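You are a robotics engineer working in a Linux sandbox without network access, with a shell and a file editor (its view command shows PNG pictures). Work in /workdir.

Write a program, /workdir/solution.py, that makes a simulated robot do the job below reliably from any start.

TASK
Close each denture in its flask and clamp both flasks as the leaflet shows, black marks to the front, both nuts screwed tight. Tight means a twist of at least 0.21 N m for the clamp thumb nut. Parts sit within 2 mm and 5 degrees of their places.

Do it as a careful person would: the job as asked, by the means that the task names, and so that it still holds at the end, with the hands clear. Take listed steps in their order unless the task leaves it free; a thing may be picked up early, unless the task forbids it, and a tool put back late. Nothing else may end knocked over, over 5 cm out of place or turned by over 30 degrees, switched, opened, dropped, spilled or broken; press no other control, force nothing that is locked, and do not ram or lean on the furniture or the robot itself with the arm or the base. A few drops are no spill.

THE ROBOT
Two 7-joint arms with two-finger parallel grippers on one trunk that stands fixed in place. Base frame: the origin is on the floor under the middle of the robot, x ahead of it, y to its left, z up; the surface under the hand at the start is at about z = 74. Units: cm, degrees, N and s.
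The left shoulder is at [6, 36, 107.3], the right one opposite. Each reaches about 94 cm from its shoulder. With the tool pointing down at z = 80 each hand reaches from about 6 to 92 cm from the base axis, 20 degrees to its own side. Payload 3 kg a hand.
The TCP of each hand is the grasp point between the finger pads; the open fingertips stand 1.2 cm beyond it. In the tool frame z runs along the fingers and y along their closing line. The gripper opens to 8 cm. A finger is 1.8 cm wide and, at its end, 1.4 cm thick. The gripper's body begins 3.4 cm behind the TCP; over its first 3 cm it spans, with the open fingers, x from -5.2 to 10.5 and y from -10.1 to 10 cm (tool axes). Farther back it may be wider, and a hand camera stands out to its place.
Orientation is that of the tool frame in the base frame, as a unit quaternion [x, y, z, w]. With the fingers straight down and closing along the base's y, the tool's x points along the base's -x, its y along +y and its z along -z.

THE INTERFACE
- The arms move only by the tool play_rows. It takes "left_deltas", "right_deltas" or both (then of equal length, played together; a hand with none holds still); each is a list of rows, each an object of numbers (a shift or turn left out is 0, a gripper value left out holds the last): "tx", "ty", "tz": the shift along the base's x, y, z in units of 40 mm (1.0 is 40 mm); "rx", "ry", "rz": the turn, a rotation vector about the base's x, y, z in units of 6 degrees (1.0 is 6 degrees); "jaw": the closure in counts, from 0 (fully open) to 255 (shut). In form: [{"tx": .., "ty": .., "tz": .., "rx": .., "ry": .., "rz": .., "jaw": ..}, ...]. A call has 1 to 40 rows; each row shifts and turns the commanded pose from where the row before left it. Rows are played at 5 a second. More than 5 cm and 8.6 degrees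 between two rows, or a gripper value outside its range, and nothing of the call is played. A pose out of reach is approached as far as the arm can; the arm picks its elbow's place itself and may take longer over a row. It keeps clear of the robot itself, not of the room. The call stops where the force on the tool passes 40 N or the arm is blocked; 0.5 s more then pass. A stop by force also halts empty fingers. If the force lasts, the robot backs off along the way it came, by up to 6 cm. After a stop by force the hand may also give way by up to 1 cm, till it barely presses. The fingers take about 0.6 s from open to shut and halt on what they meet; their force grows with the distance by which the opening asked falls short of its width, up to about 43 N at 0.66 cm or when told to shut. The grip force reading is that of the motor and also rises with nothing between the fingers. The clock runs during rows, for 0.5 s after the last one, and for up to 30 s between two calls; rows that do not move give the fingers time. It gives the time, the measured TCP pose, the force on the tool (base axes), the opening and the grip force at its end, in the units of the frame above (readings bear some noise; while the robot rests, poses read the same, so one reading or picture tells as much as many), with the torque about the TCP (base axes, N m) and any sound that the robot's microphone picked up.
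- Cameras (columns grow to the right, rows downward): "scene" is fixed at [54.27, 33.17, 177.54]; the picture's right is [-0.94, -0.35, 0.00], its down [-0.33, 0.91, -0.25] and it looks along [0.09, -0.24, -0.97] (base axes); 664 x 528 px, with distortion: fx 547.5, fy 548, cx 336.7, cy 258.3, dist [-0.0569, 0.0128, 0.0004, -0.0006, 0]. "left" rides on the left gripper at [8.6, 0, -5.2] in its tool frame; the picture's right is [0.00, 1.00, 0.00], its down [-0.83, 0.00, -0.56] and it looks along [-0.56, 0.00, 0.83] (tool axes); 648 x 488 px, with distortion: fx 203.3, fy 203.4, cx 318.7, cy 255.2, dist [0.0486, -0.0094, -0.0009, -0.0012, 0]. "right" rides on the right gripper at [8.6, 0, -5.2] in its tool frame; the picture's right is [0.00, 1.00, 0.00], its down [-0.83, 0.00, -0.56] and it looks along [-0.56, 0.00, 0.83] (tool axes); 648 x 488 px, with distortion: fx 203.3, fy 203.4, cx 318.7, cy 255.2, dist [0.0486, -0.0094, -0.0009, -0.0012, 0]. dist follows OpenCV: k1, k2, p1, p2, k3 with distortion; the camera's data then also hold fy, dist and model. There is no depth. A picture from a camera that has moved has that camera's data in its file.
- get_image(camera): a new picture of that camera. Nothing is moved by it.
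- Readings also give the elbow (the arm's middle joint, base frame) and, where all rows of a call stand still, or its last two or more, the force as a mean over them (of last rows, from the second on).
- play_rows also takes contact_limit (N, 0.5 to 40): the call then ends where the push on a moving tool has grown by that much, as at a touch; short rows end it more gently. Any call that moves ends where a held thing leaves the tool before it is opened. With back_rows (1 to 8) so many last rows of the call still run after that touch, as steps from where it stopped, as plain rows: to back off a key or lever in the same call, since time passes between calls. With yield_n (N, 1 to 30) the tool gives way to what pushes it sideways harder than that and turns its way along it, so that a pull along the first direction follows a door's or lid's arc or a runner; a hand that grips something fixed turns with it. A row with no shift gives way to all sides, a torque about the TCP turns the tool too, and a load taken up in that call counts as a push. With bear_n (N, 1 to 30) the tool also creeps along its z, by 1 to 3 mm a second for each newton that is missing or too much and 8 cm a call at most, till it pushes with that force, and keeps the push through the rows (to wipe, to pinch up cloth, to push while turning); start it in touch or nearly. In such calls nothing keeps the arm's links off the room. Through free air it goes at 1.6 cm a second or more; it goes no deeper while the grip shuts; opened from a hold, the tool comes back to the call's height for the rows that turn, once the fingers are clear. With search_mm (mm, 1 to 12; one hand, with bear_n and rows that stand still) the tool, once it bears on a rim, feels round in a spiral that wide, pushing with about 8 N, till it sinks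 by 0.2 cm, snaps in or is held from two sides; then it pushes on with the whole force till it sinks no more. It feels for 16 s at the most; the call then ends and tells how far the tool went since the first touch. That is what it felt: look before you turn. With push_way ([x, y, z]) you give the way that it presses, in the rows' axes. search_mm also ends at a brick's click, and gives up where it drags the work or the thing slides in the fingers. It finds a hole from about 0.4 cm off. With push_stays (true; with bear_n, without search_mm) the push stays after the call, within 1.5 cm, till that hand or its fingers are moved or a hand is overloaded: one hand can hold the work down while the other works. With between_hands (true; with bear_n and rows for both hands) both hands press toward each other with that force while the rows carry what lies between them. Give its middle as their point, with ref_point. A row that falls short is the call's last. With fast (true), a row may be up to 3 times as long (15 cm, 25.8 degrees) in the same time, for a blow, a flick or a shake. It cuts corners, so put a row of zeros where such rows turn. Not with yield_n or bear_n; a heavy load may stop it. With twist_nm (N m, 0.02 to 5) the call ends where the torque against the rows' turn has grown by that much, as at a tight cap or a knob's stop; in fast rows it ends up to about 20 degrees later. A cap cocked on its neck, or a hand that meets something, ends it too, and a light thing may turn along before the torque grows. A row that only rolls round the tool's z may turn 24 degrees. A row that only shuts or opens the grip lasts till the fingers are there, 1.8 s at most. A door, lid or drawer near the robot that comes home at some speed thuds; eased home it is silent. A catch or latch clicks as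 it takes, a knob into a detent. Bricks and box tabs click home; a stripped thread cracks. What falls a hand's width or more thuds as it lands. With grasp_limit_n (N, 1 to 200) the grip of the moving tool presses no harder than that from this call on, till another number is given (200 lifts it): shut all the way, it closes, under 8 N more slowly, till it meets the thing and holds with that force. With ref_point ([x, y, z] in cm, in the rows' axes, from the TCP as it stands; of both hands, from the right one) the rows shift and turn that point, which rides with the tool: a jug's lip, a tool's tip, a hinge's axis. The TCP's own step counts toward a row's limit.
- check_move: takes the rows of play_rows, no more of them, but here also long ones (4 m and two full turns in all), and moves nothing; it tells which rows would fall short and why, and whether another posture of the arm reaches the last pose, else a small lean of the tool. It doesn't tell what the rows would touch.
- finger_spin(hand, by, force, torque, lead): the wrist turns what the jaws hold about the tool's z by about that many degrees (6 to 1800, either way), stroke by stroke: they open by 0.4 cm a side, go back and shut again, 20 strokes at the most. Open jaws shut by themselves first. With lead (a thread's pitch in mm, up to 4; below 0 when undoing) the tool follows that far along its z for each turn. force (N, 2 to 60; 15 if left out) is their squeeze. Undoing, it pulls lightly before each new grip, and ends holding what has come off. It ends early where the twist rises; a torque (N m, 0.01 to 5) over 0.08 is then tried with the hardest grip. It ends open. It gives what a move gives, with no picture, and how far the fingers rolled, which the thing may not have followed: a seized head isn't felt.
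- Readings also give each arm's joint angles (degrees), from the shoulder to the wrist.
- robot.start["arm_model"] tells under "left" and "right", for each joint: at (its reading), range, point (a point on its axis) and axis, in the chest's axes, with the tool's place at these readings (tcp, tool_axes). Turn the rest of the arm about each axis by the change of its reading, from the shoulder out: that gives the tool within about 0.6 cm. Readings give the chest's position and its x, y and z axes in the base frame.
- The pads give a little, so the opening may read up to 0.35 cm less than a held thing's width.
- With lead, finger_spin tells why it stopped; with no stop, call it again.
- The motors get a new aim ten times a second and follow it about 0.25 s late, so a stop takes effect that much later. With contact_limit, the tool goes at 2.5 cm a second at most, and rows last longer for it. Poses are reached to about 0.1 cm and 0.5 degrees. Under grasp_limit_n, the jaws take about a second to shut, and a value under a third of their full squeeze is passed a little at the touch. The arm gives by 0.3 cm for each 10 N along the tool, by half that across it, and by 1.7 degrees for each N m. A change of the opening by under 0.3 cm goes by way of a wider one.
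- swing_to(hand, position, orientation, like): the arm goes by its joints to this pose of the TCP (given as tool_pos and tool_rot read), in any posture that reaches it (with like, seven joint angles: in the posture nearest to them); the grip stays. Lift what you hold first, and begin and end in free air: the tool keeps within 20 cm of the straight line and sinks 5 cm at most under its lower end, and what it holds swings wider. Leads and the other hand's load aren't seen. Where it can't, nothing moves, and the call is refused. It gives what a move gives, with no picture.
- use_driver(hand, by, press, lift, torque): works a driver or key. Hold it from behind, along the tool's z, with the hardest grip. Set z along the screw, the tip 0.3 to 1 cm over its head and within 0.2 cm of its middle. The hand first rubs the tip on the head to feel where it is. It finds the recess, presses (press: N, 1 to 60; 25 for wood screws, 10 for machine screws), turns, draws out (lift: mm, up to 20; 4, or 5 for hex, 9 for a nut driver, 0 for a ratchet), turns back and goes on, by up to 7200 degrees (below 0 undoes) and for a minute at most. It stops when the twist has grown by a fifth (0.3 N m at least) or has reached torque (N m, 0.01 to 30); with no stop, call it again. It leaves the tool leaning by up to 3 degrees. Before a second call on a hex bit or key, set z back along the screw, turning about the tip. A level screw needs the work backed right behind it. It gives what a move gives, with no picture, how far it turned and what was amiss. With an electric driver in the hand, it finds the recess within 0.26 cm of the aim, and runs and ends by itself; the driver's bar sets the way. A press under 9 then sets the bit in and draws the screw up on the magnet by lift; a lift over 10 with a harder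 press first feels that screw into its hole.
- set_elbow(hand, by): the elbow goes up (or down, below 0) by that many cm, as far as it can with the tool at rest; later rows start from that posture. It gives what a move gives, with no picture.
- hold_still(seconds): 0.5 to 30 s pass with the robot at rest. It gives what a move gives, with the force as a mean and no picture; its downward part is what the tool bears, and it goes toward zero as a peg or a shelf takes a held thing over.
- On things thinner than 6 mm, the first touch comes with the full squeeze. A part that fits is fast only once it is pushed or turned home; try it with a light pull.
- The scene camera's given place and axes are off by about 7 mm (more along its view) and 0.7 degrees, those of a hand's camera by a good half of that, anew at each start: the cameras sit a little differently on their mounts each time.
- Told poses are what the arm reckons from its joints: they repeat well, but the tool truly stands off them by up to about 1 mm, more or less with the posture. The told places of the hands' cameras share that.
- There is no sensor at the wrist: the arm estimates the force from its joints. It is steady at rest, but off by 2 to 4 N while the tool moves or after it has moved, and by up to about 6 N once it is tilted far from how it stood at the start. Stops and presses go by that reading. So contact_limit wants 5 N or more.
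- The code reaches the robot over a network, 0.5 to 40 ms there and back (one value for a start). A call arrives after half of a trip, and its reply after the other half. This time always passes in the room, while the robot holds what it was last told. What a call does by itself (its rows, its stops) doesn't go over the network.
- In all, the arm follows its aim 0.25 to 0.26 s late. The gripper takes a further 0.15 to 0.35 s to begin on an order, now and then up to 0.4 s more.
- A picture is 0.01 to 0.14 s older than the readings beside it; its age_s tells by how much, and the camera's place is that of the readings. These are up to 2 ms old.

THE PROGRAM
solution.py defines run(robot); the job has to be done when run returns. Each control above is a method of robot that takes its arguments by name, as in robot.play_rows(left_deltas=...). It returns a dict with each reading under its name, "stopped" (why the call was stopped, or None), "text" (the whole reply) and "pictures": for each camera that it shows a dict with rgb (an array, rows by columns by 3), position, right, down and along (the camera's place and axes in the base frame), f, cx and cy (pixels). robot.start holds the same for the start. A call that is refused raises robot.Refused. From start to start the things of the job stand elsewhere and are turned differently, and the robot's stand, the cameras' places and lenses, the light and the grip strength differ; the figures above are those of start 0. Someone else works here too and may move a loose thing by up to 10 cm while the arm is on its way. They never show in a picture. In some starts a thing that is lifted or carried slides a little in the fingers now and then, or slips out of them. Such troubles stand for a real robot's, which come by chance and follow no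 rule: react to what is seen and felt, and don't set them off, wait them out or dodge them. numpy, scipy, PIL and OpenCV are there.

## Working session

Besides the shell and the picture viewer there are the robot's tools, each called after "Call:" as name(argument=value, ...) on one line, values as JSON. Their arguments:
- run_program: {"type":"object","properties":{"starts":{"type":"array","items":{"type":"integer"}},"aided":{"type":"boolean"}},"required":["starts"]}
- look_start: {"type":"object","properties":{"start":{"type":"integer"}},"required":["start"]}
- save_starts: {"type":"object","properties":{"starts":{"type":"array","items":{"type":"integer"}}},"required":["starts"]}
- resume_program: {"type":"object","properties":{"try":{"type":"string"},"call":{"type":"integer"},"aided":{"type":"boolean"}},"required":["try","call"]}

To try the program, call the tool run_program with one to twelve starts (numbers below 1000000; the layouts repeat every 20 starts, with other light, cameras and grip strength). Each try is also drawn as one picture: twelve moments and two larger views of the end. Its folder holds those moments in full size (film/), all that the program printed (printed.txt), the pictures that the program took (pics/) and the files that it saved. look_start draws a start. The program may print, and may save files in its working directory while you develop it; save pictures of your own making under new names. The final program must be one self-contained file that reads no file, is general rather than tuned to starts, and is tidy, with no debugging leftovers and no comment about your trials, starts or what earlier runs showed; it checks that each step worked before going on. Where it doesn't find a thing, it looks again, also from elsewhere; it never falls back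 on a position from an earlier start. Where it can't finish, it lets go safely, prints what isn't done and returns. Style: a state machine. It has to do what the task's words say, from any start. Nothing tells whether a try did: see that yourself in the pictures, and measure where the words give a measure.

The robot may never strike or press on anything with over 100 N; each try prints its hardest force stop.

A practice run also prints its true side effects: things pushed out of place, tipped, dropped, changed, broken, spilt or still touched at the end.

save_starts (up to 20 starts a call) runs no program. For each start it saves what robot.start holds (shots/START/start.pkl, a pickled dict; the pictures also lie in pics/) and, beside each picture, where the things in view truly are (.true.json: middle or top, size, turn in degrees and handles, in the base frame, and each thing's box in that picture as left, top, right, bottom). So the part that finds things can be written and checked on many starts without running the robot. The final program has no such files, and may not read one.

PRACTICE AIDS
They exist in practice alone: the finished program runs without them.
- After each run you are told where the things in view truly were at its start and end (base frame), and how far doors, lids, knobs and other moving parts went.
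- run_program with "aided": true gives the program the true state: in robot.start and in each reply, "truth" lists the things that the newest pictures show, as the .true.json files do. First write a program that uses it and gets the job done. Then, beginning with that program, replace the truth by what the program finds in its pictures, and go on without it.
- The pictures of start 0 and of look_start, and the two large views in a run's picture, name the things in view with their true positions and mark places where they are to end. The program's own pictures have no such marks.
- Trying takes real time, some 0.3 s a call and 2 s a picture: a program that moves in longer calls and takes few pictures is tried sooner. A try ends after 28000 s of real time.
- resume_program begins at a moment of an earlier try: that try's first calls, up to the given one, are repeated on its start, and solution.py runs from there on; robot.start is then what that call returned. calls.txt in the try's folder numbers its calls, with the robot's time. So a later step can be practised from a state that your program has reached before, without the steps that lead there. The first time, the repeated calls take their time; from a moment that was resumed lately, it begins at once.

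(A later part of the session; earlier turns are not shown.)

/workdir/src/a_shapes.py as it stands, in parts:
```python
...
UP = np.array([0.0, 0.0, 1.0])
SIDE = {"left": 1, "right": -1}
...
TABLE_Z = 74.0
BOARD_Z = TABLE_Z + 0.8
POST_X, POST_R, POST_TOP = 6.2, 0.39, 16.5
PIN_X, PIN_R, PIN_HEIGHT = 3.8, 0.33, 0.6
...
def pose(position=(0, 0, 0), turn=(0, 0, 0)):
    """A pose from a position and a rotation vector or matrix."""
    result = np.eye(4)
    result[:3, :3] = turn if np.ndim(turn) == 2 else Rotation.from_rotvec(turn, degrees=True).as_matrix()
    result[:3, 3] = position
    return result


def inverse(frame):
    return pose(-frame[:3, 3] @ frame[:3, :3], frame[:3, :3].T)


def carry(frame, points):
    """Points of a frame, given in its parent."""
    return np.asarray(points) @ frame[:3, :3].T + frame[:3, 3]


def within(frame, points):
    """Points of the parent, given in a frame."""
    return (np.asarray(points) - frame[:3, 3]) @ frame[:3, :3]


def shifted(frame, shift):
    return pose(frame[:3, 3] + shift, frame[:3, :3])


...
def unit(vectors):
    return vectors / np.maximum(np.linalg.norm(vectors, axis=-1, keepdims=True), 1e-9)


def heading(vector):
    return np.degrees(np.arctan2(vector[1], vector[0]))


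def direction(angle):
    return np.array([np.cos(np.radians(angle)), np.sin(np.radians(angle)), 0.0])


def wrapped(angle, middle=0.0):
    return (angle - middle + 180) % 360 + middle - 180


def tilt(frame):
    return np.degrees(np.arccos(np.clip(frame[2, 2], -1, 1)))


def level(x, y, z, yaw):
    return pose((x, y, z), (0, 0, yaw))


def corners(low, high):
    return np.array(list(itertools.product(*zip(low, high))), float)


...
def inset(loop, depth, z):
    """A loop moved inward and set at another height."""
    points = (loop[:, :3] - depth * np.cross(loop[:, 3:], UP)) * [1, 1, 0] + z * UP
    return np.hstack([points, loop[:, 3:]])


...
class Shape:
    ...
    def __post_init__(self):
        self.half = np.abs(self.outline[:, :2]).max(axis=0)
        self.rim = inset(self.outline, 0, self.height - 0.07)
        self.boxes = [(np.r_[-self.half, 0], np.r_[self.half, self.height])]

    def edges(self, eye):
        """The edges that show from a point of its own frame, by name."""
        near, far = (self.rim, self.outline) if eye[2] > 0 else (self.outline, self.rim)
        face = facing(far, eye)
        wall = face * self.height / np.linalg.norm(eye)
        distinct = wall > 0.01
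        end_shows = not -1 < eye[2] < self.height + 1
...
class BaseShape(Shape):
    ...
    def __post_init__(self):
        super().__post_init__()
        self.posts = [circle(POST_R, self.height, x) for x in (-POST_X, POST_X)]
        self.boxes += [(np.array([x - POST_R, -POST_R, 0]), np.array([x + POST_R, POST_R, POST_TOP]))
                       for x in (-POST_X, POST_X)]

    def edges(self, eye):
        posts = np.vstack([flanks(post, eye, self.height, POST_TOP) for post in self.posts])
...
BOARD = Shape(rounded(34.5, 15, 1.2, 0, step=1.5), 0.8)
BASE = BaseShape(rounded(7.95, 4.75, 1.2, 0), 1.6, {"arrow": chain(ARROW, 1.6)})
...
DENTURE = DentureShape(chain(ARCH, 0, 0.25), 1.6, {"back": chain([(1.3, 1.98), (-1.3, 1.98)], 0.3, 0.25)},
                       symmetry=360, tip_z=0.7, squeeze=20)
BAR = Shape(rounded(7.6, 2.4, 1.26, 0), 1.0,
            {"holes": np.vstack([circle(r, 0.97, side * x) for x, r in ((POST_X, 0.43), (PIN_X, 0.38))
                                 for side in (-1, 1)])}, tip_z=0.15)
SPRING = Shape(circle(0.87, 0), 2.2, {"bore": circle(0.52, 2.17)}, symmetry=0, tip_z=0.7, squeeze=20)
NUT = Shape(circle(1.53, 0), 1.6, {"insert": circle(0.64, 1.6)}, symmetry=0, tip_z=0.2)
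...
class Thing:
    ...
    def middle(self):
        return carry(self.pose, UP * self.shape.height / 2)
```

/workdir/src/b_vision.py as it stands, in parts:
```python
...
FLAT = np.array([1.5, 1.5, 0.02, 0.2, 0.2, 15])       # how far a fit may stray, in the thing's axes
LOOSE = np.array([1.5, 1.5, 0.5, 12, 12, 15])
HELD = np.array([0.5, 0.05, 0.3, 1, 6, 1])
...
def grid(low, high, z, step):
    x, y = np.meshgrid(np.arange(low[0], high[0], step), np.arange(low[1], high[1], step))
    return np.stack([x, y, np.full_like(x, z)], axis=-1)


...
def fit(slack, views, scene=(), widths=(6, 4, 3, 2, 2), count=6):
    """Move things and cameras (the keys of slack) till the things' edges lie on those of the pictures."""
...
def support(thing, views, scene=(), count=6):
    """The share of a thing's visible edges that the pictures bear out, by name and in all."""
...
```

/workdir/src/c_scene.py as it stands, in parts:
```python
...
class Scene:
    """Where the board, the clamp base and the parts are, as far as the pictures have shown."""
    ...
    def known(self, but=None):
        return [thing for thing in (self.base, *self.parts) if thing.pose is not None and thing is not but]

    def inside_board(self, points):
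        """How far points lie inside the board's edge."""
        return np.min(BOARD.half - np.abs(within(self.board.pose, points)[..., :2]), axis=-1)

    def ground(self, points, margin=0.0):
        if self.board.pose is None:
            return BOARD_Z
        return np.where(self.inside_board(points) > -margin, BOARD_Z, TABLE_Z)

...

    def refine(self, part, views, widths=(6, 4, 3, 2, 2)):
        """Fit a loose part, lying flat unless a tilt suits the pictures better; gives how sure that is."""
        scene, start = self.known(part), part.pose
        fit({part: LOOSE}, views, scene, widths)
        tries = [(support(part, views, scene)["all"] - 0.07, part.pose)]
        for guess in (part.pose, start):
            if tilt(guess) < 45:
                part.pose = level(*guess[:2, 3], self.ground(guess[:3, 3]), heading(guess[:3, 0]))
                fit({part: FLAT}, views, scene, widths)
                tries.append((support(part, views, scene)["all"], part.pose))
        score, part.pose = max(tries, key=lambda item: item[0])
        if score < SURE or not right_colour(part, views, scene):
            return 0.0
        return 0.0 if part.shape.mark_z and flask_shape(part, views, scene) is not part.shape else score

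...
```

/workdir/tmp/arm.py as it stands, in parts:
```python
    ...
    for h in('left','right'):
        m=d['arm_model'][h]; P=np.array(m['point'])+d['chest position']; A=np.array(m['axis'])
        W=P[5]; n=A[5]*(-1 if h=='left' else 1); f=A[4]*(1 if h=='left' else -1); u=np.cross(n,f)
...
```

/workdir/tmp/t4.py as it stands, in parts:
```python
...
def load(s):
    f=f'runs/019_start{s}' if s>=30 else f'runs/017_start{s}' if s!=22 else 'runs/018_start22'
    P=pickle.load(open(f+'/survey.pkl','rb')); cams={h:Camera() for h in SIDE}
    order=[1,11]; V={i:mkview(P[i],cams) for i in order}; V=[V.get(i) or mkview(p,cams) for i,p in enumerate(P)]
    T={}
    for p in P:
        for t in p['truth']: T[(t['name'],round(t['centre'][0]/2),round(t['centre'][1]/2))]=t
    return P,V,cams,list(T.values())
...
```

```bash
cd /workdir && python3 - <<'E'
s=open('src/c_scene.py').read()
a=s.index("    def refine(self"); b=s.index("        score, part.pose = max(tries")
s=s[:a]+'''    def rests(self, shape, guess):
        """The ways a part can lie at about a pose: flat, or leaning on the board's edge; with their slack."""
        flat = level(*guess[:2, 3], self.ground(guess[:3, 3], 0.5), heading(guess[:3, 0]))
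        depth = self.inside_board(flat[:3, 3])
        depths = self.inside_board(carry(flat, shape.outline[:, :3]))
        ways = [(flat, FLAT)]
        if depth < 0.5 and depths.max() > -0.2 and depths.min() < -1.5:
            inward = unit(np.array([self.inside_board(flat[:3, 3] + 0.01 * axis) - depth for axis in np.eye(3)]))
            slope = (BOARD_Z - TABLE_Z) / -depths.min()
            lean = pose(turn=np.cross(inward, UP) * np.degrees(np.arcsin(slope)))
            ways.append((pose((*flat[:2, 3], BOARD_Z + slope * depth), (lean @ flat)[:3, :3]), LEANING))
        return ways

    def refine(self, part, views, widths=(6, 4, 3, 2, 2)):
        """Fit a loose part, at rest on the ground unless the pictures say otherwise; gives how sure that is."""
        scene, start = self.known(part), part.pose
        fit({part: LOOSE}, views, scene, widths)
        tries = [(support(part, views, scene)["all"] - 0.1, part.pose)]
        for guess, slack in self.rests(part.shape, part.pose) + self.rests(part.shape, start):
            part.pose = guess
            fit({part: slack}, views, scene, widths)
            tries.append((support(part, views, scene)["all"], part.pose))
'''+s[b:]
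s=s.replace('''        if self.board.pose is None:
            return BOARD_Z
''','')
open('src/c_scene.py','w').write(s)
s=open('src/b_vision.py').read()
s=s.replace("LOOSE = np","LEANING = np.array([1.5, 1.5, 0.08, 1.5, 1.5, 15])\nLOOSE = np")
open('src/b_vision.py','w').write(s)
s=open('src/a_shapes.py').read()
s=s.replace('''        self.boxes = [(np.r_[-self.half, 0], np.r_[self.half, self.height])]
''','''        self.boxes = [(np.r_[-self.half, 0], np.r_[self.half, self.height])]
        loops = [inset(self.outline, 0, z) for z in (0.1, self.height)]
        loops += [inset(self.outline, depth, self.height)[::3] for depth in np.arange(1.2, self.half[1], 1.2)]
        self.balls = np.vstack(loops)[:, :4] * [1, 1, 1, 0]
        if self.mark_z:
            pins = [(x, 0, self.height + PIN_HEIGHT - PIN_R, PIN_R) for x in (-PIN_X, PIN_X)]
            self.balls = np.vstack([self.balls, pins])
''')
s=s.replace('''                       for x in (-POST_X, POST_X)]

''','''                       for x in (-POST_X, POST_X)]
        heights = np.arange(POST_TOP - 0.3, self.height, -0.5)
        self.balls = np.vstack([self.balls, [(x, 0, z, POST_R) for x in (-POST_X, POST_X) for z in heights]])

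''')
open('src/a_shapes.py','w').write(s)
E
cat > src/d_plan.py <<'E'


# ---------------------------------------------------------------------------------------- planning

DOWN = pose(turn=(0, 180, 0))
UPPER_ARM, FOREARM, WRIST_REACH = 32.7, 39.3, 71.45
WRIST_BACK, WRIST_ASIDE = 20.0, 8.8
HAND_BOXES = [((-2.4, -10.3, -6.0), (2.4, 10.3, -3.4)), ((-3.0, -10.3, -16.0), (3.0, 10.3, -6.0)),  # body
              ((-5.3, -1.8, -8.5), (-3.0, 1.8, -4.3)),                                              # plug
              ((6.8, -1.3, -7.1), (10.6, 1.3, -3.4)), ((3.0, -0.4, -10.0), (8.6, 0.4, -7.4))]       # camera, stalk
STALK_ROLL = 7.0    # takes the camera's stalk past a post
GRASP_SHIFT = 0.4   # toward the camera: lets a post pass midway between it and the hand


def attitude(yaw=0.0, pitch=0.0, roll=0.0):
    """A tool pose at the origin; pitch lowers the camera, roll lifts a finger."""
    return pose(turn=Rotation.from_euler("ZXY", [yaw, roll, -pitch], degrees=True).as_matrix()) @ DOWN


def tip_drop(pitch):
    """How far the lowest edge of a fingertip lies under the TCP."""
    return 1.2 * np.cos(np.radians(pitch)) + 0.9 * abs(np.sin(np.radians(pitch)))


def hand_boxes(opening):
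    inner = opening / 2
    finger = np.array([((-0.9, inner, -1.0), (0.9, inner + 1.4, 1.2)), ((-1.1, inner + 0.2, -3.4), (1.1, inner + 2.7, -1.0))])
    return np.concatenate([finger, finger * [1, -1, 1], HAND_BOXES])


def box_distances(points, boxes):
    """Distance of each point from the nearest of some boxes."""
    outside = np.abs(points[:, None] - boxes.mean(axis=1)) - np.abs(boxes[:, 1] - boxes[:, 0]) / 2
    return np.sqrt(np.sum(np.maximum(outside, 0) ** 2, axis=2).min(axis=1))


class Obstacles:
    """Things as they stand now, as a cloud of balls."""

    def __init__(self, things):
        self.things = list(things)
        self.points = np.vstack([carry(thing.pose, thing.shape.balls[:, :3]) for thing in self.things])
        self.radii = np.concatenate([thing.shape.balls[:, 3] for thing in self.things])
        self.owners = np.repeat(np.arange(len(self.things)), [len(thing.shape.balls) for thing in self.things])

    def nearer(self, distances, margin):
        return {self.things[i] for i in np.unique(self.owners[distances - self.radii < margin])}

    def near_part(self, shape, where, margin):
        return self.nearer(box_distances(within(where, self.points), np.array(shape.boxes)), margin)


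class ArmModel:
    """Reach and bulk of one arm."""

    def __init__(self, hand, start):
        self.side = SIDE[hand]
        self.shoulder = np.add(start["chest position"], start["arm_model"][hand]["point"][0])

    def wrist(self, tool):
        """The wrist joint's place, and the way from it to the tool's axis."""
        axis = tool[:3, 2]
        span = tool[:3, 3] - self.shoulder
        aside = unit(span - (span @ axis) * axis)
        return tool[:3, 3] - WRIST_BACK * axis - WRIST_ASIDE * aside, aside

    def twist(self, tool):
        """The last joint's angle from the middle of its range."""
        aside = self.wrist(tool)[1]
        return wrapped(np.degrees(np.arctan2(-aside @ tool[:3, 1], -aside @ tool[:3, 0])) + 45 * self.side)

    def stretch(self, tool):
        return np.linalg.norm(self.wrist(tool)[0] - self.shoulder)

    def reaches(self, tool, spare=0.0):
        return self.stretch(tool) < WRIST_REACH - spare and abs(self.twist(tool)) < 156 - 10 * spare

    def strain(self, tool):
        """A cost for coming near the ends of reach and twist."""
        return max(self.stretch(tool) - 69, 0) + max(abs(self.twist(tool)) - 135, 0) / 5 + abs(self.twist(tool)) / 200

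    def limbs(self, tool):
        """Wrist and forearm as rods (end, end, radius), with the elbow up."""
        wrist, aside = self.wrist(tool)
        length = min(np.linalg.norm(wrist - self.shoulder), WRIST_REACH)
        way = unit(wrist - self.shoulder)
        ahead = (length ** 2 + UPPER_ARM ** 2 - FOREARM ** 2) / (2 * length)
        elbow = self.shoulder + ahead * way + np.sqrt(max(UPPER_ARM ** 2 - ahead ** 2, 0)) * unit(UP - way[2] * way)
        back, inner = unit(elbow - wrist), self.side * np.cross(tool[:3, 2], aside)
        return [(carry(tool, (0, 0, -14.5)), carry(tool, (0, 0, -23)), 4.5), (carry(tool, (0, 0, -20)), wrist, 5.0),
                (wrist, wrist + 8.5 * inner, 5.5), (wrist + 8.5 * inner, wrist + 20 * back + 4 * inner, 5.0),
                (wrist + 18 * back, elbow, 6.0)]

    def hits(self, tool, opening, obstacles, margin):
        """The things that hand or arm would come too near."""
        points = obstacles.points
        distances = box_distances(within(tool, points), hand_boxes(opening))
        for a, b, radius in self.limbs(tool):
            share = np.clip((points - a) @ (b - a) / np.sum((b - a) ** 2), 0, 1)
            distances = np.minimum(distances, np.linalg.norm(points - a - share[:, None] * (b - a), axis=1) - radius)
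        return obstacles.nearer(distances, margin)


@dataclass
class Plan:
    """A way to get hold of a part: a grasp, or a pull that ends at a second tool pose."""
    cost: float
    hand: str
    tool: np.ndarray
    opening: float
    end: np.ndarray = None
    blockers: set = frozenset()


class Planner:
    """Finds grasps, pulls, parking places and placing poses that the arms can do without collision."""

    def __init__(self, scene, start):
        self.scene = scene
        self.arms = {hand: ArmModel(hand, start) for hand in SIDE}
        self.grips = {shape: list(self.grips_on(shape)) for shape in {part.shape for part in scene.parts}}

    @staticmethod
    def grips_on(shape):
        """Tool poses in a part's frame, each with its cost and opening."""
        width = 2 * shape.half[1]
        if shape.symmetry:
            turns, rolls = (0, 180), (0, 4, -4) + ((9, -9) if shape.height > 1.5 else ())
            shifts = (GRASP_SHIFT,) + tuple(s * side for s in (1.6, 2.8, 4.4, 5.8) if s < shape.half[0] - 1.5 for side in (1, -1))
            asides = (0, (7.2 - width) / 2, (width - 7.2) / 2)
        else:
            turns, rolls, shifts, asides = range(0, 360, 10), (0,), (0, 0.45), (0,)
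        if shape is DENTURE:
            shifts = (0.1,)
        for turn, pitch, roll in itertools.product(turns, (0, 12, -12, -22, -30, -38, -45), rolls):
            rise = shape.half[1] * np.tan(np.radians(abs(roll)))
            height = min(shape.tip_z, max(shape.height - 0.9 - 2 * rise, 0.1)) + tip_drop(pitch) + rise * (1 + 2.2 / shape.half[1])
            for shift, aside in itertools.product(shifts, asides):
                grip = level(0, 0, height, turn) @ pose((-shift, aside, 0)) @ attitude(0, pitch, roll)
                cost = abs(pitch) / 5 + 2 * abs(roll) / shape.height + 1.5 * abs(shift - shifts[0]) + 6 * bool(aside)
                yield cost, grip, 8.0 if aside else min(width + 1.6, 8.0)
                if not aside:
                    yield cost + 2, grip, width + 0.7

    def seats(self, part):
        """The poses that a part may take in the clamp."""
        z = BASE.height
        for earlier in self.scene.parts[:self.scene.parts.index(part)]:
            z += earlier.shape.height if earlier.shape.mark_z or earlier.shape is BAR else 0
        z += {DENTURE: -0.4, NUT: SPRING.height}.get(part.shape, 0)
        base = self.scene.base.pose
        if part.shape.symmetry:
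            return [base @ level(0, 0, z, yaw) for yaw in ((0, 180) if part.shape is BAR else (0,))]
        used = [within(base, other.middle)[0] for other in self.scene.known(part) if other.placed and other.shape is part.shape]
        return [base @ pose((x, 0, z)) for x in (-POST_X, POST_X) if all(abs(x - other) > 2 for other in used)]

    def obstacles(self, part, at_its_turn=False):
        """All things but a part, now or once the parts before it are in the clamp."""
        earlier = self.scene.parts[:self.scene.parts.index(part)] if at_its_turn else []
        return Obstacles(Thing(thing.name, thing.shape, pose=self.seats(thing)[0], placed=True)
                         if thing in earlier and not thing.placed else thing for thing in self.scene.known(part))

    def clears_ground(self, tool, opening):
        points = carry(tool, np.vstack([corners(*box) for box in hand_boxes(opening)]))
        spare = np.where(within(tool, points)[:, 2] > -2, 0.03, 0.4)
        return np.all(points[:, 2] > self.scene.ground(points, 0.3) + spare)

    def placing(self, hand, part, hold, obstacles, spare=0.0):
        """The best tool pose that brings a part held in some way to a seat: (cost, seat, part pose, tool pose)."""
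        arm, shape, best = self.arms[hand], part.shape, None
        if shape is NUT and tilt(DOWN @ hold) > 5:
            return None
        rolls = (0, 4, -4, STALK_ROLL, -STALK_ROLL) if shape.mark_z or shape is DENTURE else (0,)
        turns = (0,) if shape.symmetry else range(0, 360, 30)
        for seat, turn, roll in itertools.product(self.seats(part), turns, rolls):
            goal = seat @ pose((0, 0, shape.half[1] * abs(np.sin(np.radians(roll)))), (roll, 0, 0)) @ level(0, 0, 0, turn)
            tool = goal @ inverse(hold)
            if arm.reaches(tool, spare):
                cost = abs(roll) + arm.strain(tool) + arm.stretch(tool) / 20
                if (best is None or cost < best[0]) and not arm.hits(tool, 2 * shape.half[1] + 1.2, obstacles, 0.12):
                    best = cost, seat, goal, tool
        return best

    def grasp(self, part, where, obstacles, hands=SIDE, movable=(), direct=None, refused=(), spare=0.0):
        """The best grasp on a part at a pose; direct asks for (True) or prefers (False) one that can also place it."""
        options = []
        for hand in hands:
            for cost, grip, opening in self.grips[part.shape]:
                tool = where @ grip
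                if not (direct and cost > 2) and self.arms[hand].reaches(tool, spare):
                    options.append((cost + self.arms[hand].strain(tool) + 20 * (direct is False and cost > 2), hand, tool, opening, cost))
        best, later = None, None if direct is None else self.obstacles(part, at_its_turn=True)
        for cost, hand, tool, opening, oddity in sorted(options, key=lambda option: option[0]):
            if best and cost >= best.cost:
                break
            if any(plan.hand == hand and np.abs(plan.tool - tool).max() < 0.3 for plan in refused):
                continue
            if not self.clears_ground(tool, opening):
                continue
            blockers = self.arms[hand].hits(tool, opening, obstacles, 0.3 + spare)
            if not blockers <= set(movable):
                continue
            cost += sum(300 if thing.shape is BASE else 100 for thing in blockers)
            if direct is not None and oddity <= 2:
                placing = self.placing(hand, part, inverse(tool) @ where, later, 0.2)
                if direct and not placing:
                    continue
                cost += placing[0] if placing else 20
            if best is None or cost < best.cost:
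                best = Plan(cost, hand, tool, opening, blockers=blockers)
        return best

    def pull(self, part, obstacles, hands=SIDE, movable=(), refused=()):
        """The best way to hook a fingertip behind a pin of a flask part and draw it to where it can be grasped."""
        shape, options = part.shape, []
        if not shape.mark_z:
            return None
        for x, way, length in itertools.product((-PIN_X, PIN_X), range(90, 271, 15), (3, 5, 7, 10)):
            pin = carry(part.pose, (x, 0, shape.height))
            trail = self.trail(part, x, direction(way), length)
            swept = set().union(*(obstacles.near_part(shape, where, 0.1) for where in trail[1::2]))
            if not swept <= set(movable):
                continue
            hook = pose(pin, part.pose[:3, :3]) @ level(0, 0, 0.12, way - heading(part.pose[:3, 0]))
            for hand, (turned, edge, opening, lean) in itertools.product(hands, self.hooks()):
                gap = PIN_R + 0.3 + 0.5 * np.tan(np.radians(lean))
                tool = hook @ pose((-gap, 0, 0)) @ turned @ pose(-np.array(edge))
                rise = carry(trail[-1], (x, 0, shape.height))[2] - pin[2]
                end = shifted(tool, (length + gap - PIN_R) * direction(way) + rise * UP)
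                if self.arms[hand].reaches(tool) and self.arms[hand].reaches(end):
                    cost = 40 + length + lean / 5 + self.arms[hand].strain(tool)
                    options.append((Plan(cost, hand, tool, opening, end, swept), (x, way, length), trail[-1]))
        best, outcomes = None, {}
        for plan, key, where in sorted(options, key=lambda option: option[0].cost):
            if best and plan.cost >= best.cost:
                break
            if any(other.hand == plan.hand and np.abs(other.tool - plan.tool).max() < 0.3 for other in refused):
                continue
            tools = [shifted(plan.tool, share * (plan.end - plan.tool)[:3, 3]) for share in (0, 1, 0.5)]
            if not all(self.clears_ground(tool, plan.opening) for tool in tools):
                continue
            plan.blockers = plan.blockers.union(*(self.arms[plan.hand].hits(tool, plan.opening, obstacles, 0.3) for tool in tools))
            if not plan.blockers <= set(movable):
                continue
            if key not in outcomes:
                outcomes[key] = self.grasp(part, where, obstacles, hands, movable, spare=0.3)
            if outcomes[key]:
                plan.blockers |= outcomes[key].blockers
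                plan.cost += outcomes[key].cost % 100 + sum(300 if thing.shape is BASE else 100 for thing in plan.blockers)
                if best is None or plan.cost < best.cost:
                    best = plan
        return best

    @staticmethod
    def hooks():
        """Tool attitudes for a pull along +x, each with the fingertip edge that pulls, the opening and the lean."""
        for lean in (0, 15, 25, 32, 38):
            yield attitude(0, -lean), (-0.9, 0, 1.2), 0.0, lean
        for lean, side in itertools.product((0, 4, 8), (1, -1)):
            yield attitude(90 * side, 0, lean * side), (0, 4 * side, 1.2), 8.0, lean

    def trail(self, part, x, way, length):
        """The poses through which a part swings when its pin at x is drawn along a way."""
        pin, yaw, poses = carry(part.pose, (x, 0, 0)), heading(part.pose[:3, 0]), []
        for _ in range(length):
            pivot = pin - 1.65 * x * direction(yaw)
            pin = pin + way
            yaw = heading(np.sign(x) * (pin - pivot))
            poses.append(self.scene.rests(part.shape, level(*(pin - x * direction(yaw)), yaw))[-1][0])
        return poses

    def parking(self, hand, part, hold, near, reserved=()):
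        """A tool pose that sets a held part down on the board where it can be taken straight to its seat."""
        arm, shape = self.arms[hand], part.shape
        now = Obstacles([*self.scene.known(part), *reserved])
        later = self.obstacles(part, at_its_turn=True)
        spots = carry(self.scene.board.pose, grid(1 - BOARD.half, BOARD.half, BOARD.height, 2.5).reshape(-1, 3))
        options = []
        for spot in spots:
            room = np.linalg.norm((now.points - spot)[:, :2], axis=1).min() - shape.half[1]
            for yaw in range(0, 360, 30) if room > 2 else ():
                where = level(*spot, yaw)
                tool = where @ inverse(hold)
                if arm.reaches(tool, 0.5) and self.scene.inside_board(carry(where, shape.outline[:, :3])).min() > 2:
                    cost = np.linalg.norm(tool[:2, 3] - near[:2, 3]) / 5 + abs(arm.twist(tool) - arm.twist(near)) / 60
                    options.append((cost + arm.strain(tool) - min(room, 5), where, tool))
        for _, where, tool in sorted(options, key=lambda option: option[0]):
            if (not now.near_part(shape, where, 2) and not arm.hits(tool, 2 * shape.half[1] + 1.6, now, 0.8)
                    and self.grasp(part, where, later, direct=True, spare=0.6)):
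                return tool
        return None
E
cat > tmp/t7.py <<'E'
from tmp.t4 import *
store=pickle.load(open('tmp/store.pkl','rb')); st=pickle.load(open('shots/0/start.pkl','rb'))
def desc(pl,p):
    if pl is None: return 'NONE'
    g=inverse(p.pose)@pl.tool; e=Rotation.from_matrix((g@inverse(DOWN))[:3,:3]).as_euler('ZXY',degrees=True).round()
    return f"{pl.cost:.0f} {pl.hand[0]} {'' if pl.end is None else 'PULL'+str((pl.end-pl.tool)[:2,3].round(1))} yrp{e} {g[:2,3].round(1)} o{pl.opening:.1f} {[b.name for b in pl.blockers]}"
for s in range(int(sys.argv[1]),int(sys.argv[2])):
    sc=Scene(); c,b,ps=store[s]; sc.base.pose=b; sc.board.pose=level(71,b[1,3],74,-90)
    for p,x in zip(sc.parts,ps): p.pose=x if p.shape is not DENTURE else sc.rests(DENTURE,x)[0][0]
    pl=Planner(sc,st); t0=time.time()
    for p in sc.parts:
        ob=pl.obstacles(p,True); mv=[t for t in sc.parts]
        g=pl.grasp(p,p.pose,ob,movable=mv,direct=False)
        if g and g.cost<20: continue
        txt=desc(g,p)
        if not g:
            ob=pl.obstacles(p); mv.append(sc.base)
            g=pl.grasp(p,p.pose,ob,movable=mv); txt='EARLY '+desc(g,p)
            if p.shape.mark_z and(not g or g.cost>100): txt+=' | '+desc(pl.pull(p,ob,movable=mv),p)
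        print(s,p.name,p.middle[:2].round(),txt,flush=True)
    print('   t',round(time.time()-t0))
E
./py tmp/t7.py 20 30 > tmp/o1 & ./py tmp/t7.py 30 40 > tmp/o2; wait; cat tmp/o1 tmp/o2
```

```text
20 brass flask ring [85. 33.] 22 l  yrp[180.   0.   0.] [0.4 0. ] o7.4 []
20 brass flask cover [84.  9.] EARLY NONE | 66 l PULL[-2.   7.4] yrp[-147.    0.   38.] [-3.   0.5] o0.0 []
   t 25
21 silver flask cover [88. -6.] EARLY NONE | NONE
21 yellow spring [90. 21.] EARLY 308 l  yrp[-40.  -0.  30.] [0. 0.] o3.3 ['clamp base']
21 black nut [82. -6.] 24 r  yrp[ 90.   0. -12.] [0. 0.] o4.6 []
   t 2
22 brass flask cover [87. 22.] 27 l  yrp[180.   0. -12.] [1.6 0. ] o7.4 []
22 yellow spring [85. -1.] EARLY 309 r  yrp[-10.   0.  30.] [0. 0.] o3.3 ['clamp base']
   t 4
23 brass flask bottom [63. -7.] 20 l  yrp[180.   0.   0.] [0.4 0. ] o7.4 []
23 blue press bar [86. 13.] EARLY NONE
23 yellow spring [83. -3.] EARLY 306 r  yrp[-20.   0.  22.] [0. 0.] o3.3 ['clamp base']
23 black nut [ 84. -12.] 24 r  yrp[ 80.   0. -12.] [0. 0.] o4.6 []
   t 2
24 brass flask cover [86. 13.] EARLY 308 l  yrp[-0.  0. 30.] [-0.4  0. ] o7.4 ['clamp base'] | 348 l PULL[-3.3  0.9] yrp[69.  8.  0.] [ 7.  -1.2] o8.0 ['clamp base']
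24 silver flask ring [ 65. -19.] 20 r  yrp[ 0.  0. -0.] [-0.4 -0. ] o7.4 []
24 black nut [83. -4.] 33 r  yrp[130.   0.  45.] [0. 0.] o4.6 []
24 black nut [ 84. -18.] 22 r  yrp[-130.    0.  -12.] [-0.  0.] o4.6 []
   t 22
25 brass flask cover [83. 34.] 20 l  yrp[180.   0.   0.] [0.4 0. ] o7.4 []
25 yellow spring [89. 19.] 35 l  yrp[50.  0. 45.] [0. 0.] o3.3 []
25 black nut [82.  0.] 36 r  yrp[70.  0. 45.] [0. 0.] o3.7 []
   t 3
26 silver flask bottom [ 55. -25.] 20 l  yrp[180.   0.   0.] [0.4 0. ] o7.4 []
26 silver flask ring [65.  2.] EARLY 18 r  yrp[180.  -9.  12.] [1.6 0.7] o8.0 []
26 black nut [84. -5.] EARLY 306 r  yrp[-170.    0.   22.] [-0.  0.] o4.6 ['clamp base']
   t 8
27 brass flask cover [71. 19.] 20 l  yrp[180.   0.   0.] [0.4 0. ] o7.4 []
27 silver flask bottom [ 72. -11.] 31 r  yrp[-0.  0. 30.] [2.8 0. ] o7.4 []
27 silver flask cover [86.  8.] EARLY NONE | 351 l PULL[-3.3  0.9] yrp[-51.   8.  -0.] [-6.5 -2.1] o8.0 ['clamp base']
27 blue press bar [62.  3.] 34 l  yrp[-0.  0. 22.] [5.8 0. ] o6.4 []
27 black nut [ 82. -11.] 23 r  yrp[150.   0. -12.] [ 0. -0.] o4.6 []
   t 12
28 brass flask cover [87.  3.] EARLY NONE | NONE
28 black nut [83. -8.] EARLY 304 r  yrp[140.   0. -12.] [ 0. -0.] o4.6 ['clamp base']
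   t 4
29 brass flask ring [89. 31.] 28 l  yrp[  0.   0. -12.] [-2.8 -0. ] o7.4 []
29 silver flask bottom [ 65. -13.] 20 r  yrp[ 0.  0. -0.] [-0.4  0. ] o7.4 []
29 yellow spring [81. -2.] EARLY 305 r  yrp[100.   0. -12.] [0. 0.] o3.3 ['clamp base']
29 yellow spring [83.  6.] EARLY 305 l  yrp[-20.   0. -12.] [ 0. -0.] o3.3 ['clamp base']
29 black nut [ 82. -11.] 23 r  yrp[150.   0. -12.] [-0.  0.] o4.6 []
   t 3
30 yellow spring [ 84. -11.] 31 r  yrp[70.  0. 30.] [ 0. -0.] o3.3 []
30 yellow spring [90. -8.] EARLY NONE
   t 4
31 brass flask bottom [83. -1.] EARLY 323 r  yrp[180.   9.  30.] [-2.8  0. ] o7.4 ['clamp base'] | 75 r PULL[-1.7 -2.9] yrp[58. -8.  0.] [-6.7  1.8] o8.0 []
31 silver flask bottom [ 56. -16.] 22 l  yrp[180.   0.   0.] [0.4 0. ] o6.5 []
31 silver flask cover [85. 13.] 36 l  yrp[180.  -4. -12.] [2.8 0. ] o7.4 []
31 black nut [ 83. -11.] 24 r  yrp[-40.   0. -12.] [0. 0.] o4.6 []
   t 30
32 brass flask bottom [86. -5.] EARLY NONE | 353 r PULL[-7.1 -1.9] yrp[ 6. -8.  0.] [-4.2  3.4] o8.0 ['clamp base']
32 pink denture [73. 21.] 34 l  yrp[ -0.  -9. -12.] [-0.1 -0. ] o5.5 []
32 black nut [ 82. -19.] 22 r  yrp[ 50.   0. -12.] [0. 0.] o4.6 []
   t 18
33 silver flask bottom [63. 12.] 33 l  yrp[180.   9. -12.] [1.6 0. ] o7.4 []
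33 silver flask ring [ 58. -22.] 20 r  yrp[ 0.  0. -0.] [-0.4 -0. ] o7.4 []
33 blue press bar [55.  7.] 28 r  yrp[180.   4.   0.] [0.4 0. ] o6.4 []
33 yellow spring [84.  0.] EARLY 308 l  yrp[50.  0. 30.] [0. 0.] o3.3 ['clamp base']
33 yellow spring [94. 33.] EARLY NONE
33 black nut [81. -5.] 24 r  yrp[ -0.   0. -12.] [0. 0.] o4.6 []
   t 3
34 silver flask bottom [61. 12.] 29 r  yrp[ 0. -9.  0.] [-0.4  0. ] o7.4 []
34 silver flask cover [87. 14.] 39 l  yrp[-0.  0. 45.] [1.6 0. ] o7.4 []
34 blue press bar [54. -1.] EARLY NONE
34 yellow spring [88.  3.] EARLY NONE
34 black nut [84. -6.] 26 r  yrp[-60.   0. -12.] [-0.2  0.4] o4.6 []
   t 3
35 pink denture [74. 30.] 20 l  yrp[180.   0.   0.] [0.1 0. ] o5.5 []
35 blue press bar [62.  3.] 34 l  yrp[-0.  0. 22.] [5.8 0. ] o6.4 []
35 yellow spring [88. 17.] EARLY 8 l  yrp[-170.    0.   38.] [0. 0.] o3.3 []
   t 4
36 pink denture [75. 30.] 20 l  yrp[180.   0.   0.] [0.1 0. ] o5.5 []
36 brass flask ring [84.  7.] EARLY 321 l  yrp[180.   9. -12.] [1.6 0.7] o8.0 ['clamp base'] | 55 l PULL[-3.7  6.4] yrp[132.   8.   0.] [6.4 2.3] o8.0 []
36 yellow spring [89. 24.] 26 l  yrp[-90.   0.  22.] [ 0. -0.] o3.3 []
36 black nut [83. -6.] 26 r  yrp[-70.   0. -12.] [-0.2  0.4] o4.6 []
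   t 28
37 brass flask bottom [84.  3.] EARLY 325 r  yrp[ 0.  9. 45.] [1.6 0. ] o7.4 ['clamp base'] | 157 l PULL[-5.2  5.2] yrp[-34.   8.   0.] [-5.7 -2.8] o8.0 ['brass flask ring']
37 pink denture [76. 23.] 20 l  yrp[180.   0.   0.] [0.1 0. ] o5.5 []
37 blue press bar [55. 12.] 28 r  yrp[-0.  4.  0.] [-0.4  0. ] o6.4 []
37 yellow spring [89. 11.] EARLY 16 l  yrp[-100.    0.   38.] [0.1 0.4] o2.4 []
37 black nut [ 83. -14.] 23 r  yrp[160.   0. -12.] [0. 0.] o4.6 []
   t 29
38 silver flask bottom [55.  4.] 22 r  yrp[-0.  0.  0.] [-0.4  0. ] o6.5 []
38 yellow spring [84. -2.] EARLY 307 r  yrp[160.   0.  22.] [-0.  0.] o3.3 ['clamp base']
38 yellow spring [86. 18.] 24 l  yrp[110.   0. -12.] [-0.  0.] o3.3 []
38 black nut [ 83. -13.] 23 r  yrp[130.   0. -12.] [0. 0.] o4.6 []
   t 2
39 blue press bar [62.  6.] 28 l  yrp[180.   0.   0.] [5.8 0. ] o6.4 []
39 yellow spring [89. 16.] 35 l  yrp[70.  0. 45.] [0. 0.] o3.3 []
   t 3
```

```bash
cd /workdir && python3 - <<'E'
s=open('src/d_plan.py').read()
s=s.replace("32.7, 39.3, 71.45","32.7, 39.3, 71.75")
a=s.index("    def wrist(self"); b=s.index("    def limbs(self")
s=s[:a]+'''    def wrist(self, tools):
        """The wrist joint's place, and the way from it to the tool's axis."""
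        axis, span = tools[..., :3, 2], tools[..., :3, 3] - self.shoulder
        aside = unit(span - np.sum(span * axis, axis=-1, keepdims=True) * axis)
        return tools[..., :3, 3] - WRIST_BACK * axis - WRIST_ASIDE * aside, aside

    def twist(self, tools):
        """The last joint's angle from the middle of its range."""
        x, y, _ = np.einsum("...i,...ij->j...", self.wrist(tools)[1], tools[..., :3, :3])
        return wrapped(heading((-x, -y)) + 45 * self.side)

    def stretch(self, tools):
        return np.linalg.norm(self.wrist(tools)[0] - self.shoulder, axis=-1)

    def reaches(self, tools, spare=0.0):
        return (self.stretch(tools) < WRIST_REACH - spare) & (np.abs(self.twist(tools)) < 156 - 10 * spare)

    def strain(self, tools):
        """A cost for coming near the ends of reach and twist."""
        stretch, twist = self.stretch(tools), np.abs(self.twist(tools))
        return np.maximum(stretch - 69, 0) + 6 * np.maximum(stretch - 71.2, 0) + np.maximum(twist - 135, 0) / 5 + twist / 200

    def route(self, start, goal, step=3.5, turn=7.0):
        """Poses from one to another, turning the way round that the last joint allows."""
        ends = []
        for tool in (start, goal):
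            lean = unit(np.cross(-UP, tool[:3, 2])) * (180 - tilt(tool))
            yaw = heading(-(pose(turn=-lean) @ tool)[:3, 0])
            middle = heading(tool[:3, 3] - self.shoulder) - 45 * self.side + self.twist(tool)
            ends.append(np.r_[tool[:3, 3], lean, wrapped(yaw, middle)])
        change = ends[1] - ends[0]
        count = int(max(np.linalg.norm(change[:3]) / step, np.linalg.norm(change[3:]) / turn)) + 1
        return [pose(state[:3], state[3:6]) @ attitude(state[6]) for state in np.linspace(*ends, count + 1)]

'''+s[b:]
s=s.replace('''self.grips = {shape: list(self.grips_on(shape)) for shape in {part.shape for part in scene.parts}}''','''self.grips = {shape: [np.array(column) for column in zip(*self.grips_on(shape))]
                      for shape in {part.shape for part in scene.parts}}
        self.fixtures = []''')
s=s.replace("(0,), (0, 0.45), (0,)","(0,), (0, 0.45, 0.9), (0,)")
s=s.replace('''            for shift, aside in itertools.product(shifts, asides):
                grip = level(0, 0, height, turn) @''','''            for shift, aside in itertools.product(shifts, asides):
                if not shape.symmetry and shift > 0.5 and pitch > -35:
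                    continue
                sunk = 0 if shape.symmetry else min(shift / 2, shape.tip_z - 0.15)
                grip = level(0, 0, height - sunk, turn) @''')
s=s.replace("1.5 * abs(shift - shifts[0]) + 6 * bool(aside)","6 * abs(shift - shifts[0]) / shape.half[0] + 6 * bool(aside)")
s=s.replace('''                    yield cost + 2, grip, width + 0.7
''','''                    yield cost + 2, grip, width + 0.7
                if not aside and not roll and not pitch:
                    for bite in (0.55, 0.12):
                        yield cost + 6 / bite, shifted(grip, (shape.height - bite + 1.2 - height) * UP), width + 1.2
''')
s=s.replace('''        return Obstacles(Thing(thing.name, thing.shape, pose=self.seats(thing)[0], placed=True)
                         if thing in earlier and not thing.placed else thing for thing in self.scene.known(part))''','''        coming = [thing for thing in earlier if not thing.placed]
        return Obstacles([*(thing for thing in self.scene.known(part) if thing not in coming), *self.fixtures,
                          *(Thing(thing.name, thing.shape, pose=self.seats(thing)[0]) for thing in coming if thing.shape.symmetry)])''')
a=s.index("    def clears_ground(self"); b=s.index("    def placing(self")
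s=s[:a]+'''    def clears_ground(self, tool, opening):
        boxes = hand_boxes(opening)
        own = (boxes[:, :1] + corners((0, 0, 0), (1, 1, 1)) * np.diff(boxes, axis=1)).reshape(-1, 3)
        points = carry(tool, own)
        return np.all(points[:, 2] > self.scene.ground(points, 0.3) + np.where(own[:, 2] > -2, 0.03, 0.4))

'''+s[b:]
a=s.index("        options = []\n        for hand in hands:"); b=s.index("        best, later =")
s=s[:a]+'''        oddities, grips, openings = self.grips[part.shape]
        tools, options = where @ grips, []
        for hand in hands:
            costs = oddities + self.arms[hand].strain(tools) + 20 * (direct is False) * (oddities > 2)
            usable = self.arms[hand].reaches(tools, spare) & ((oddities <= 2) | (not direct))
            options += [(costs[i], hand, tools[i], openings[i], oddities[i]) for i in np.flatnonzero(usable)]
'''+s[b:]
s=s.replace("cost += sum(300 if thing.shape is BASE else 100 for thing in blockers)","cost += 100 * len(blockers)")
a=s.index("    def pull(self"); b=s.index("    def trail(self")
s=s[:a]+'''    def pull(self, part, obstacles, hands=SIDE, movable=(), refused=()):
        """The best way to hook a fingertip behind a part and draw it to where it can be grasped."""
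        options = []
        for (catch, gap, way), length in itertools.product(self.catches(part), (3, 5, 8)):
            trail = self.trail(part, catch, direction(way), length)
            swept = set().union(*(obstacles.near_part(part.shape, where, 0.1) for where in trail[::-2]))
            if not swept <= set(movable):
                continue
            hook = part.pose @ level(*catch, way - heading(part.pose[:3, 0]))
            draw = (length + 0.3) * direction(way) + (carry(trail[-1], catch)[2] - hook[2, 3]) * UP
            for hand, (turned, opening, lean) in itertools.product(hands, HOOKS):
                tool = hook @ pose((-gap - 0.5 * np.tan(np.radians(lean)), 0, 0)) @ turned
                if self.arms[hand].reaches(tool) and self.arms[hand].reaches(shifted(tool, draw)):
                    cost = 40 + length + lean / 5 + self.arms[hand].strain(tool)
                    options.append((Plan(cost, hand, tool, opening, shifted(tool, draw), swept), trail[-1]))
        best, outcomes = None, {}
        for plan, where in sorted(options, key=lambda option: option[0].cost + 100 * len(option[0].blockers)):
            if best and plan.cost + 100 * len(plan.blockers) >= best.cost:
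                break
            tools = (plan.tool, plan.end, (plan.tool + plan.end) / 2)
            if plan.among(refused) or not all(self.clears_ground(tool, plan.opening) for tool in tools):
                continue
            plan.blockers = plan.blockers.union(*(self.arms[plan.hand].hits(tool, plan.opening, obstacles, 0.3) for tool in tools))
            if not plan.blockers <= set(movable):
                continue
            if id(where) not in outcomes:
                outcomes[id(where)] = self.grasp(part, where, obstacles, hands, movable, spare=0.5)
            outcome = outcomes[id(where)]
            if outcome:
                plan.cost += outcome.cost + 100 * len(plan.blockers - outcome.blockers)
                if best is None or plan.cost < best.cost:
                    best = plan
        return best

    @staticmethod
    def catches(part):
        """Points of a part to pull at, its pins and its far wall, each with the finger's gap and a heading."""
        shape = part.shape
        for x, way in itertools.product((-PIN_X, PIN_X), range(105, 256, 15)) if shape.mark_z else ():
            yield np.array([x, 0, shape.height + 0.12]), PIN_R + 0.3, way
        for end, side in itertools.product((-1, 1), (-1, 1)) if shape.symmetry == 180 else ():
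            if side * part.pose[0, 1] > 0.3:
                yield np.array([end * (shape.half[0] - 2), side * shape.half[1], 0.3]), 0.4, heading(-side * part.pose[:3, 1])

'''+s[b:]
a=s.index("    def trail(self"); b=s.index("    def parking(self")
s=s[:a]+'''    def trail(self, part, catch, way, length):
        """The poses through which a part swings when a point near its end is drawn along a way."""
        point, yaw, poses = carry(part.pose, catch), heading(part.pose[:3, 0]), []
        for _ in range(length):
            pivot = point - 1.65 * catch[0] * direction(yaw)
            point = point + way
            yaw = heading(np.sign(catch[0]) * (point - pivot))
            poses.append(self.scene.rests(part.shape, level(*point, yaw) @ pose(-catch))[-1][0])
        return poses

'''+s[b:]
s=s.replace('''            if any(plan.hand == hand and np.abs(plan.tool - tool).max() < 0.3 for plan in refused):
                continue
            if not self.clears_ground(tool, opening):''','''            if Plan(cost, hand, tool, opening).among(refused) or not self.clears_ground(tool, opening):''')
s=s.replace('''    blockers: set = frozenset()
''','''    blockers: set = frozenset()

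    def among(self, plans):
        return any(plan.hand == self.hand and np.abs(plan.tool - self.tool).max() < 0.2 for plan in plans)
''')
s=s.replace('''def tip_drop(pitch):''','''# Tool poses about the fingertip edge that pulls along +x, with opening and lean: both fingers shut, or the far one.
HOOKS = [(attitude(0, -lean) @ pose((0.9, 0, -1.2)), 0.0, lean) for lean in (0, 15, 25, 32, 38, 44, 50)]
HOOKS += [(attitude(90 * side, 0, lean * side) @ pose((0, -4 * side, -1.2)), 8.0, lean)
          for lean in (0, 4, 8, 12) for side in (1, -1)]


def tip_drop(pitch):''')
a=s.index("    def parking(self")
s=s[:a]+'''    def parking(self, hand, part, hold, near, waiting):
        """A tool pose that sets a held part down on the board, away from waiting parts, ready to go to its seat."""
        arm, shape = self.arms[hand], part.shape
        now = self.obstacles(part)
        with self.base_at_home():
            home, later = self.obstacles(part), self.obstacles(part, at_its_turn=True)
            options = []
            for spot in carry(self.scene.board.pose, grid(1 - BOARD.half, BOARD.half, BOARD.height, 2.0).reshape(-1, 3)):
                room = np.linalg.norm((home.points - spot)[:, :2], axis=1).min() - shape.half[1]
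                crowding = sum(max(16 - np.linalg.norm(other.middle - spot), 0) for other in waiting)
                for yaw in range(0, 360, 30) if room > 1.2 and self.scene.inside_board(spot) > 4 else ():
                    where = level(*spot, yaw)
                    tool = where @ inverse(hold)
                    if arm.reaches(tool, 0.5):
                        cost = np.linalg.norm(tool[:2, 3] - near[:2, 3]) / 5 + abs(arm.twist(tool) - arm.twist(near)) / 60
                        options.append((cost + arm.strain(tool) - min(room, 5) + 2 * crowding, where, tool))
            free = (option for option in sorted(options, key=lambda option: option[0])
                    if not home.near_part(shape, option[1], 1.2) and not now.near_part(shape, option[1], 4 if self.fixtures[1:] else 1.2) & {self.scene.base}
                    and not arm.hits(option[2], 2 * shape.half[1] + 1.2, now, 0.6) and self.clears_ground(option[2], 8.0))
            for _, where, tool in free:
                if self.grasp(part, where, later, direct=True, spare=0.5):
                    return tool
        return None
'''
open('src/d_plan.py','w').write(s)
E
```

```text
(no output)
```

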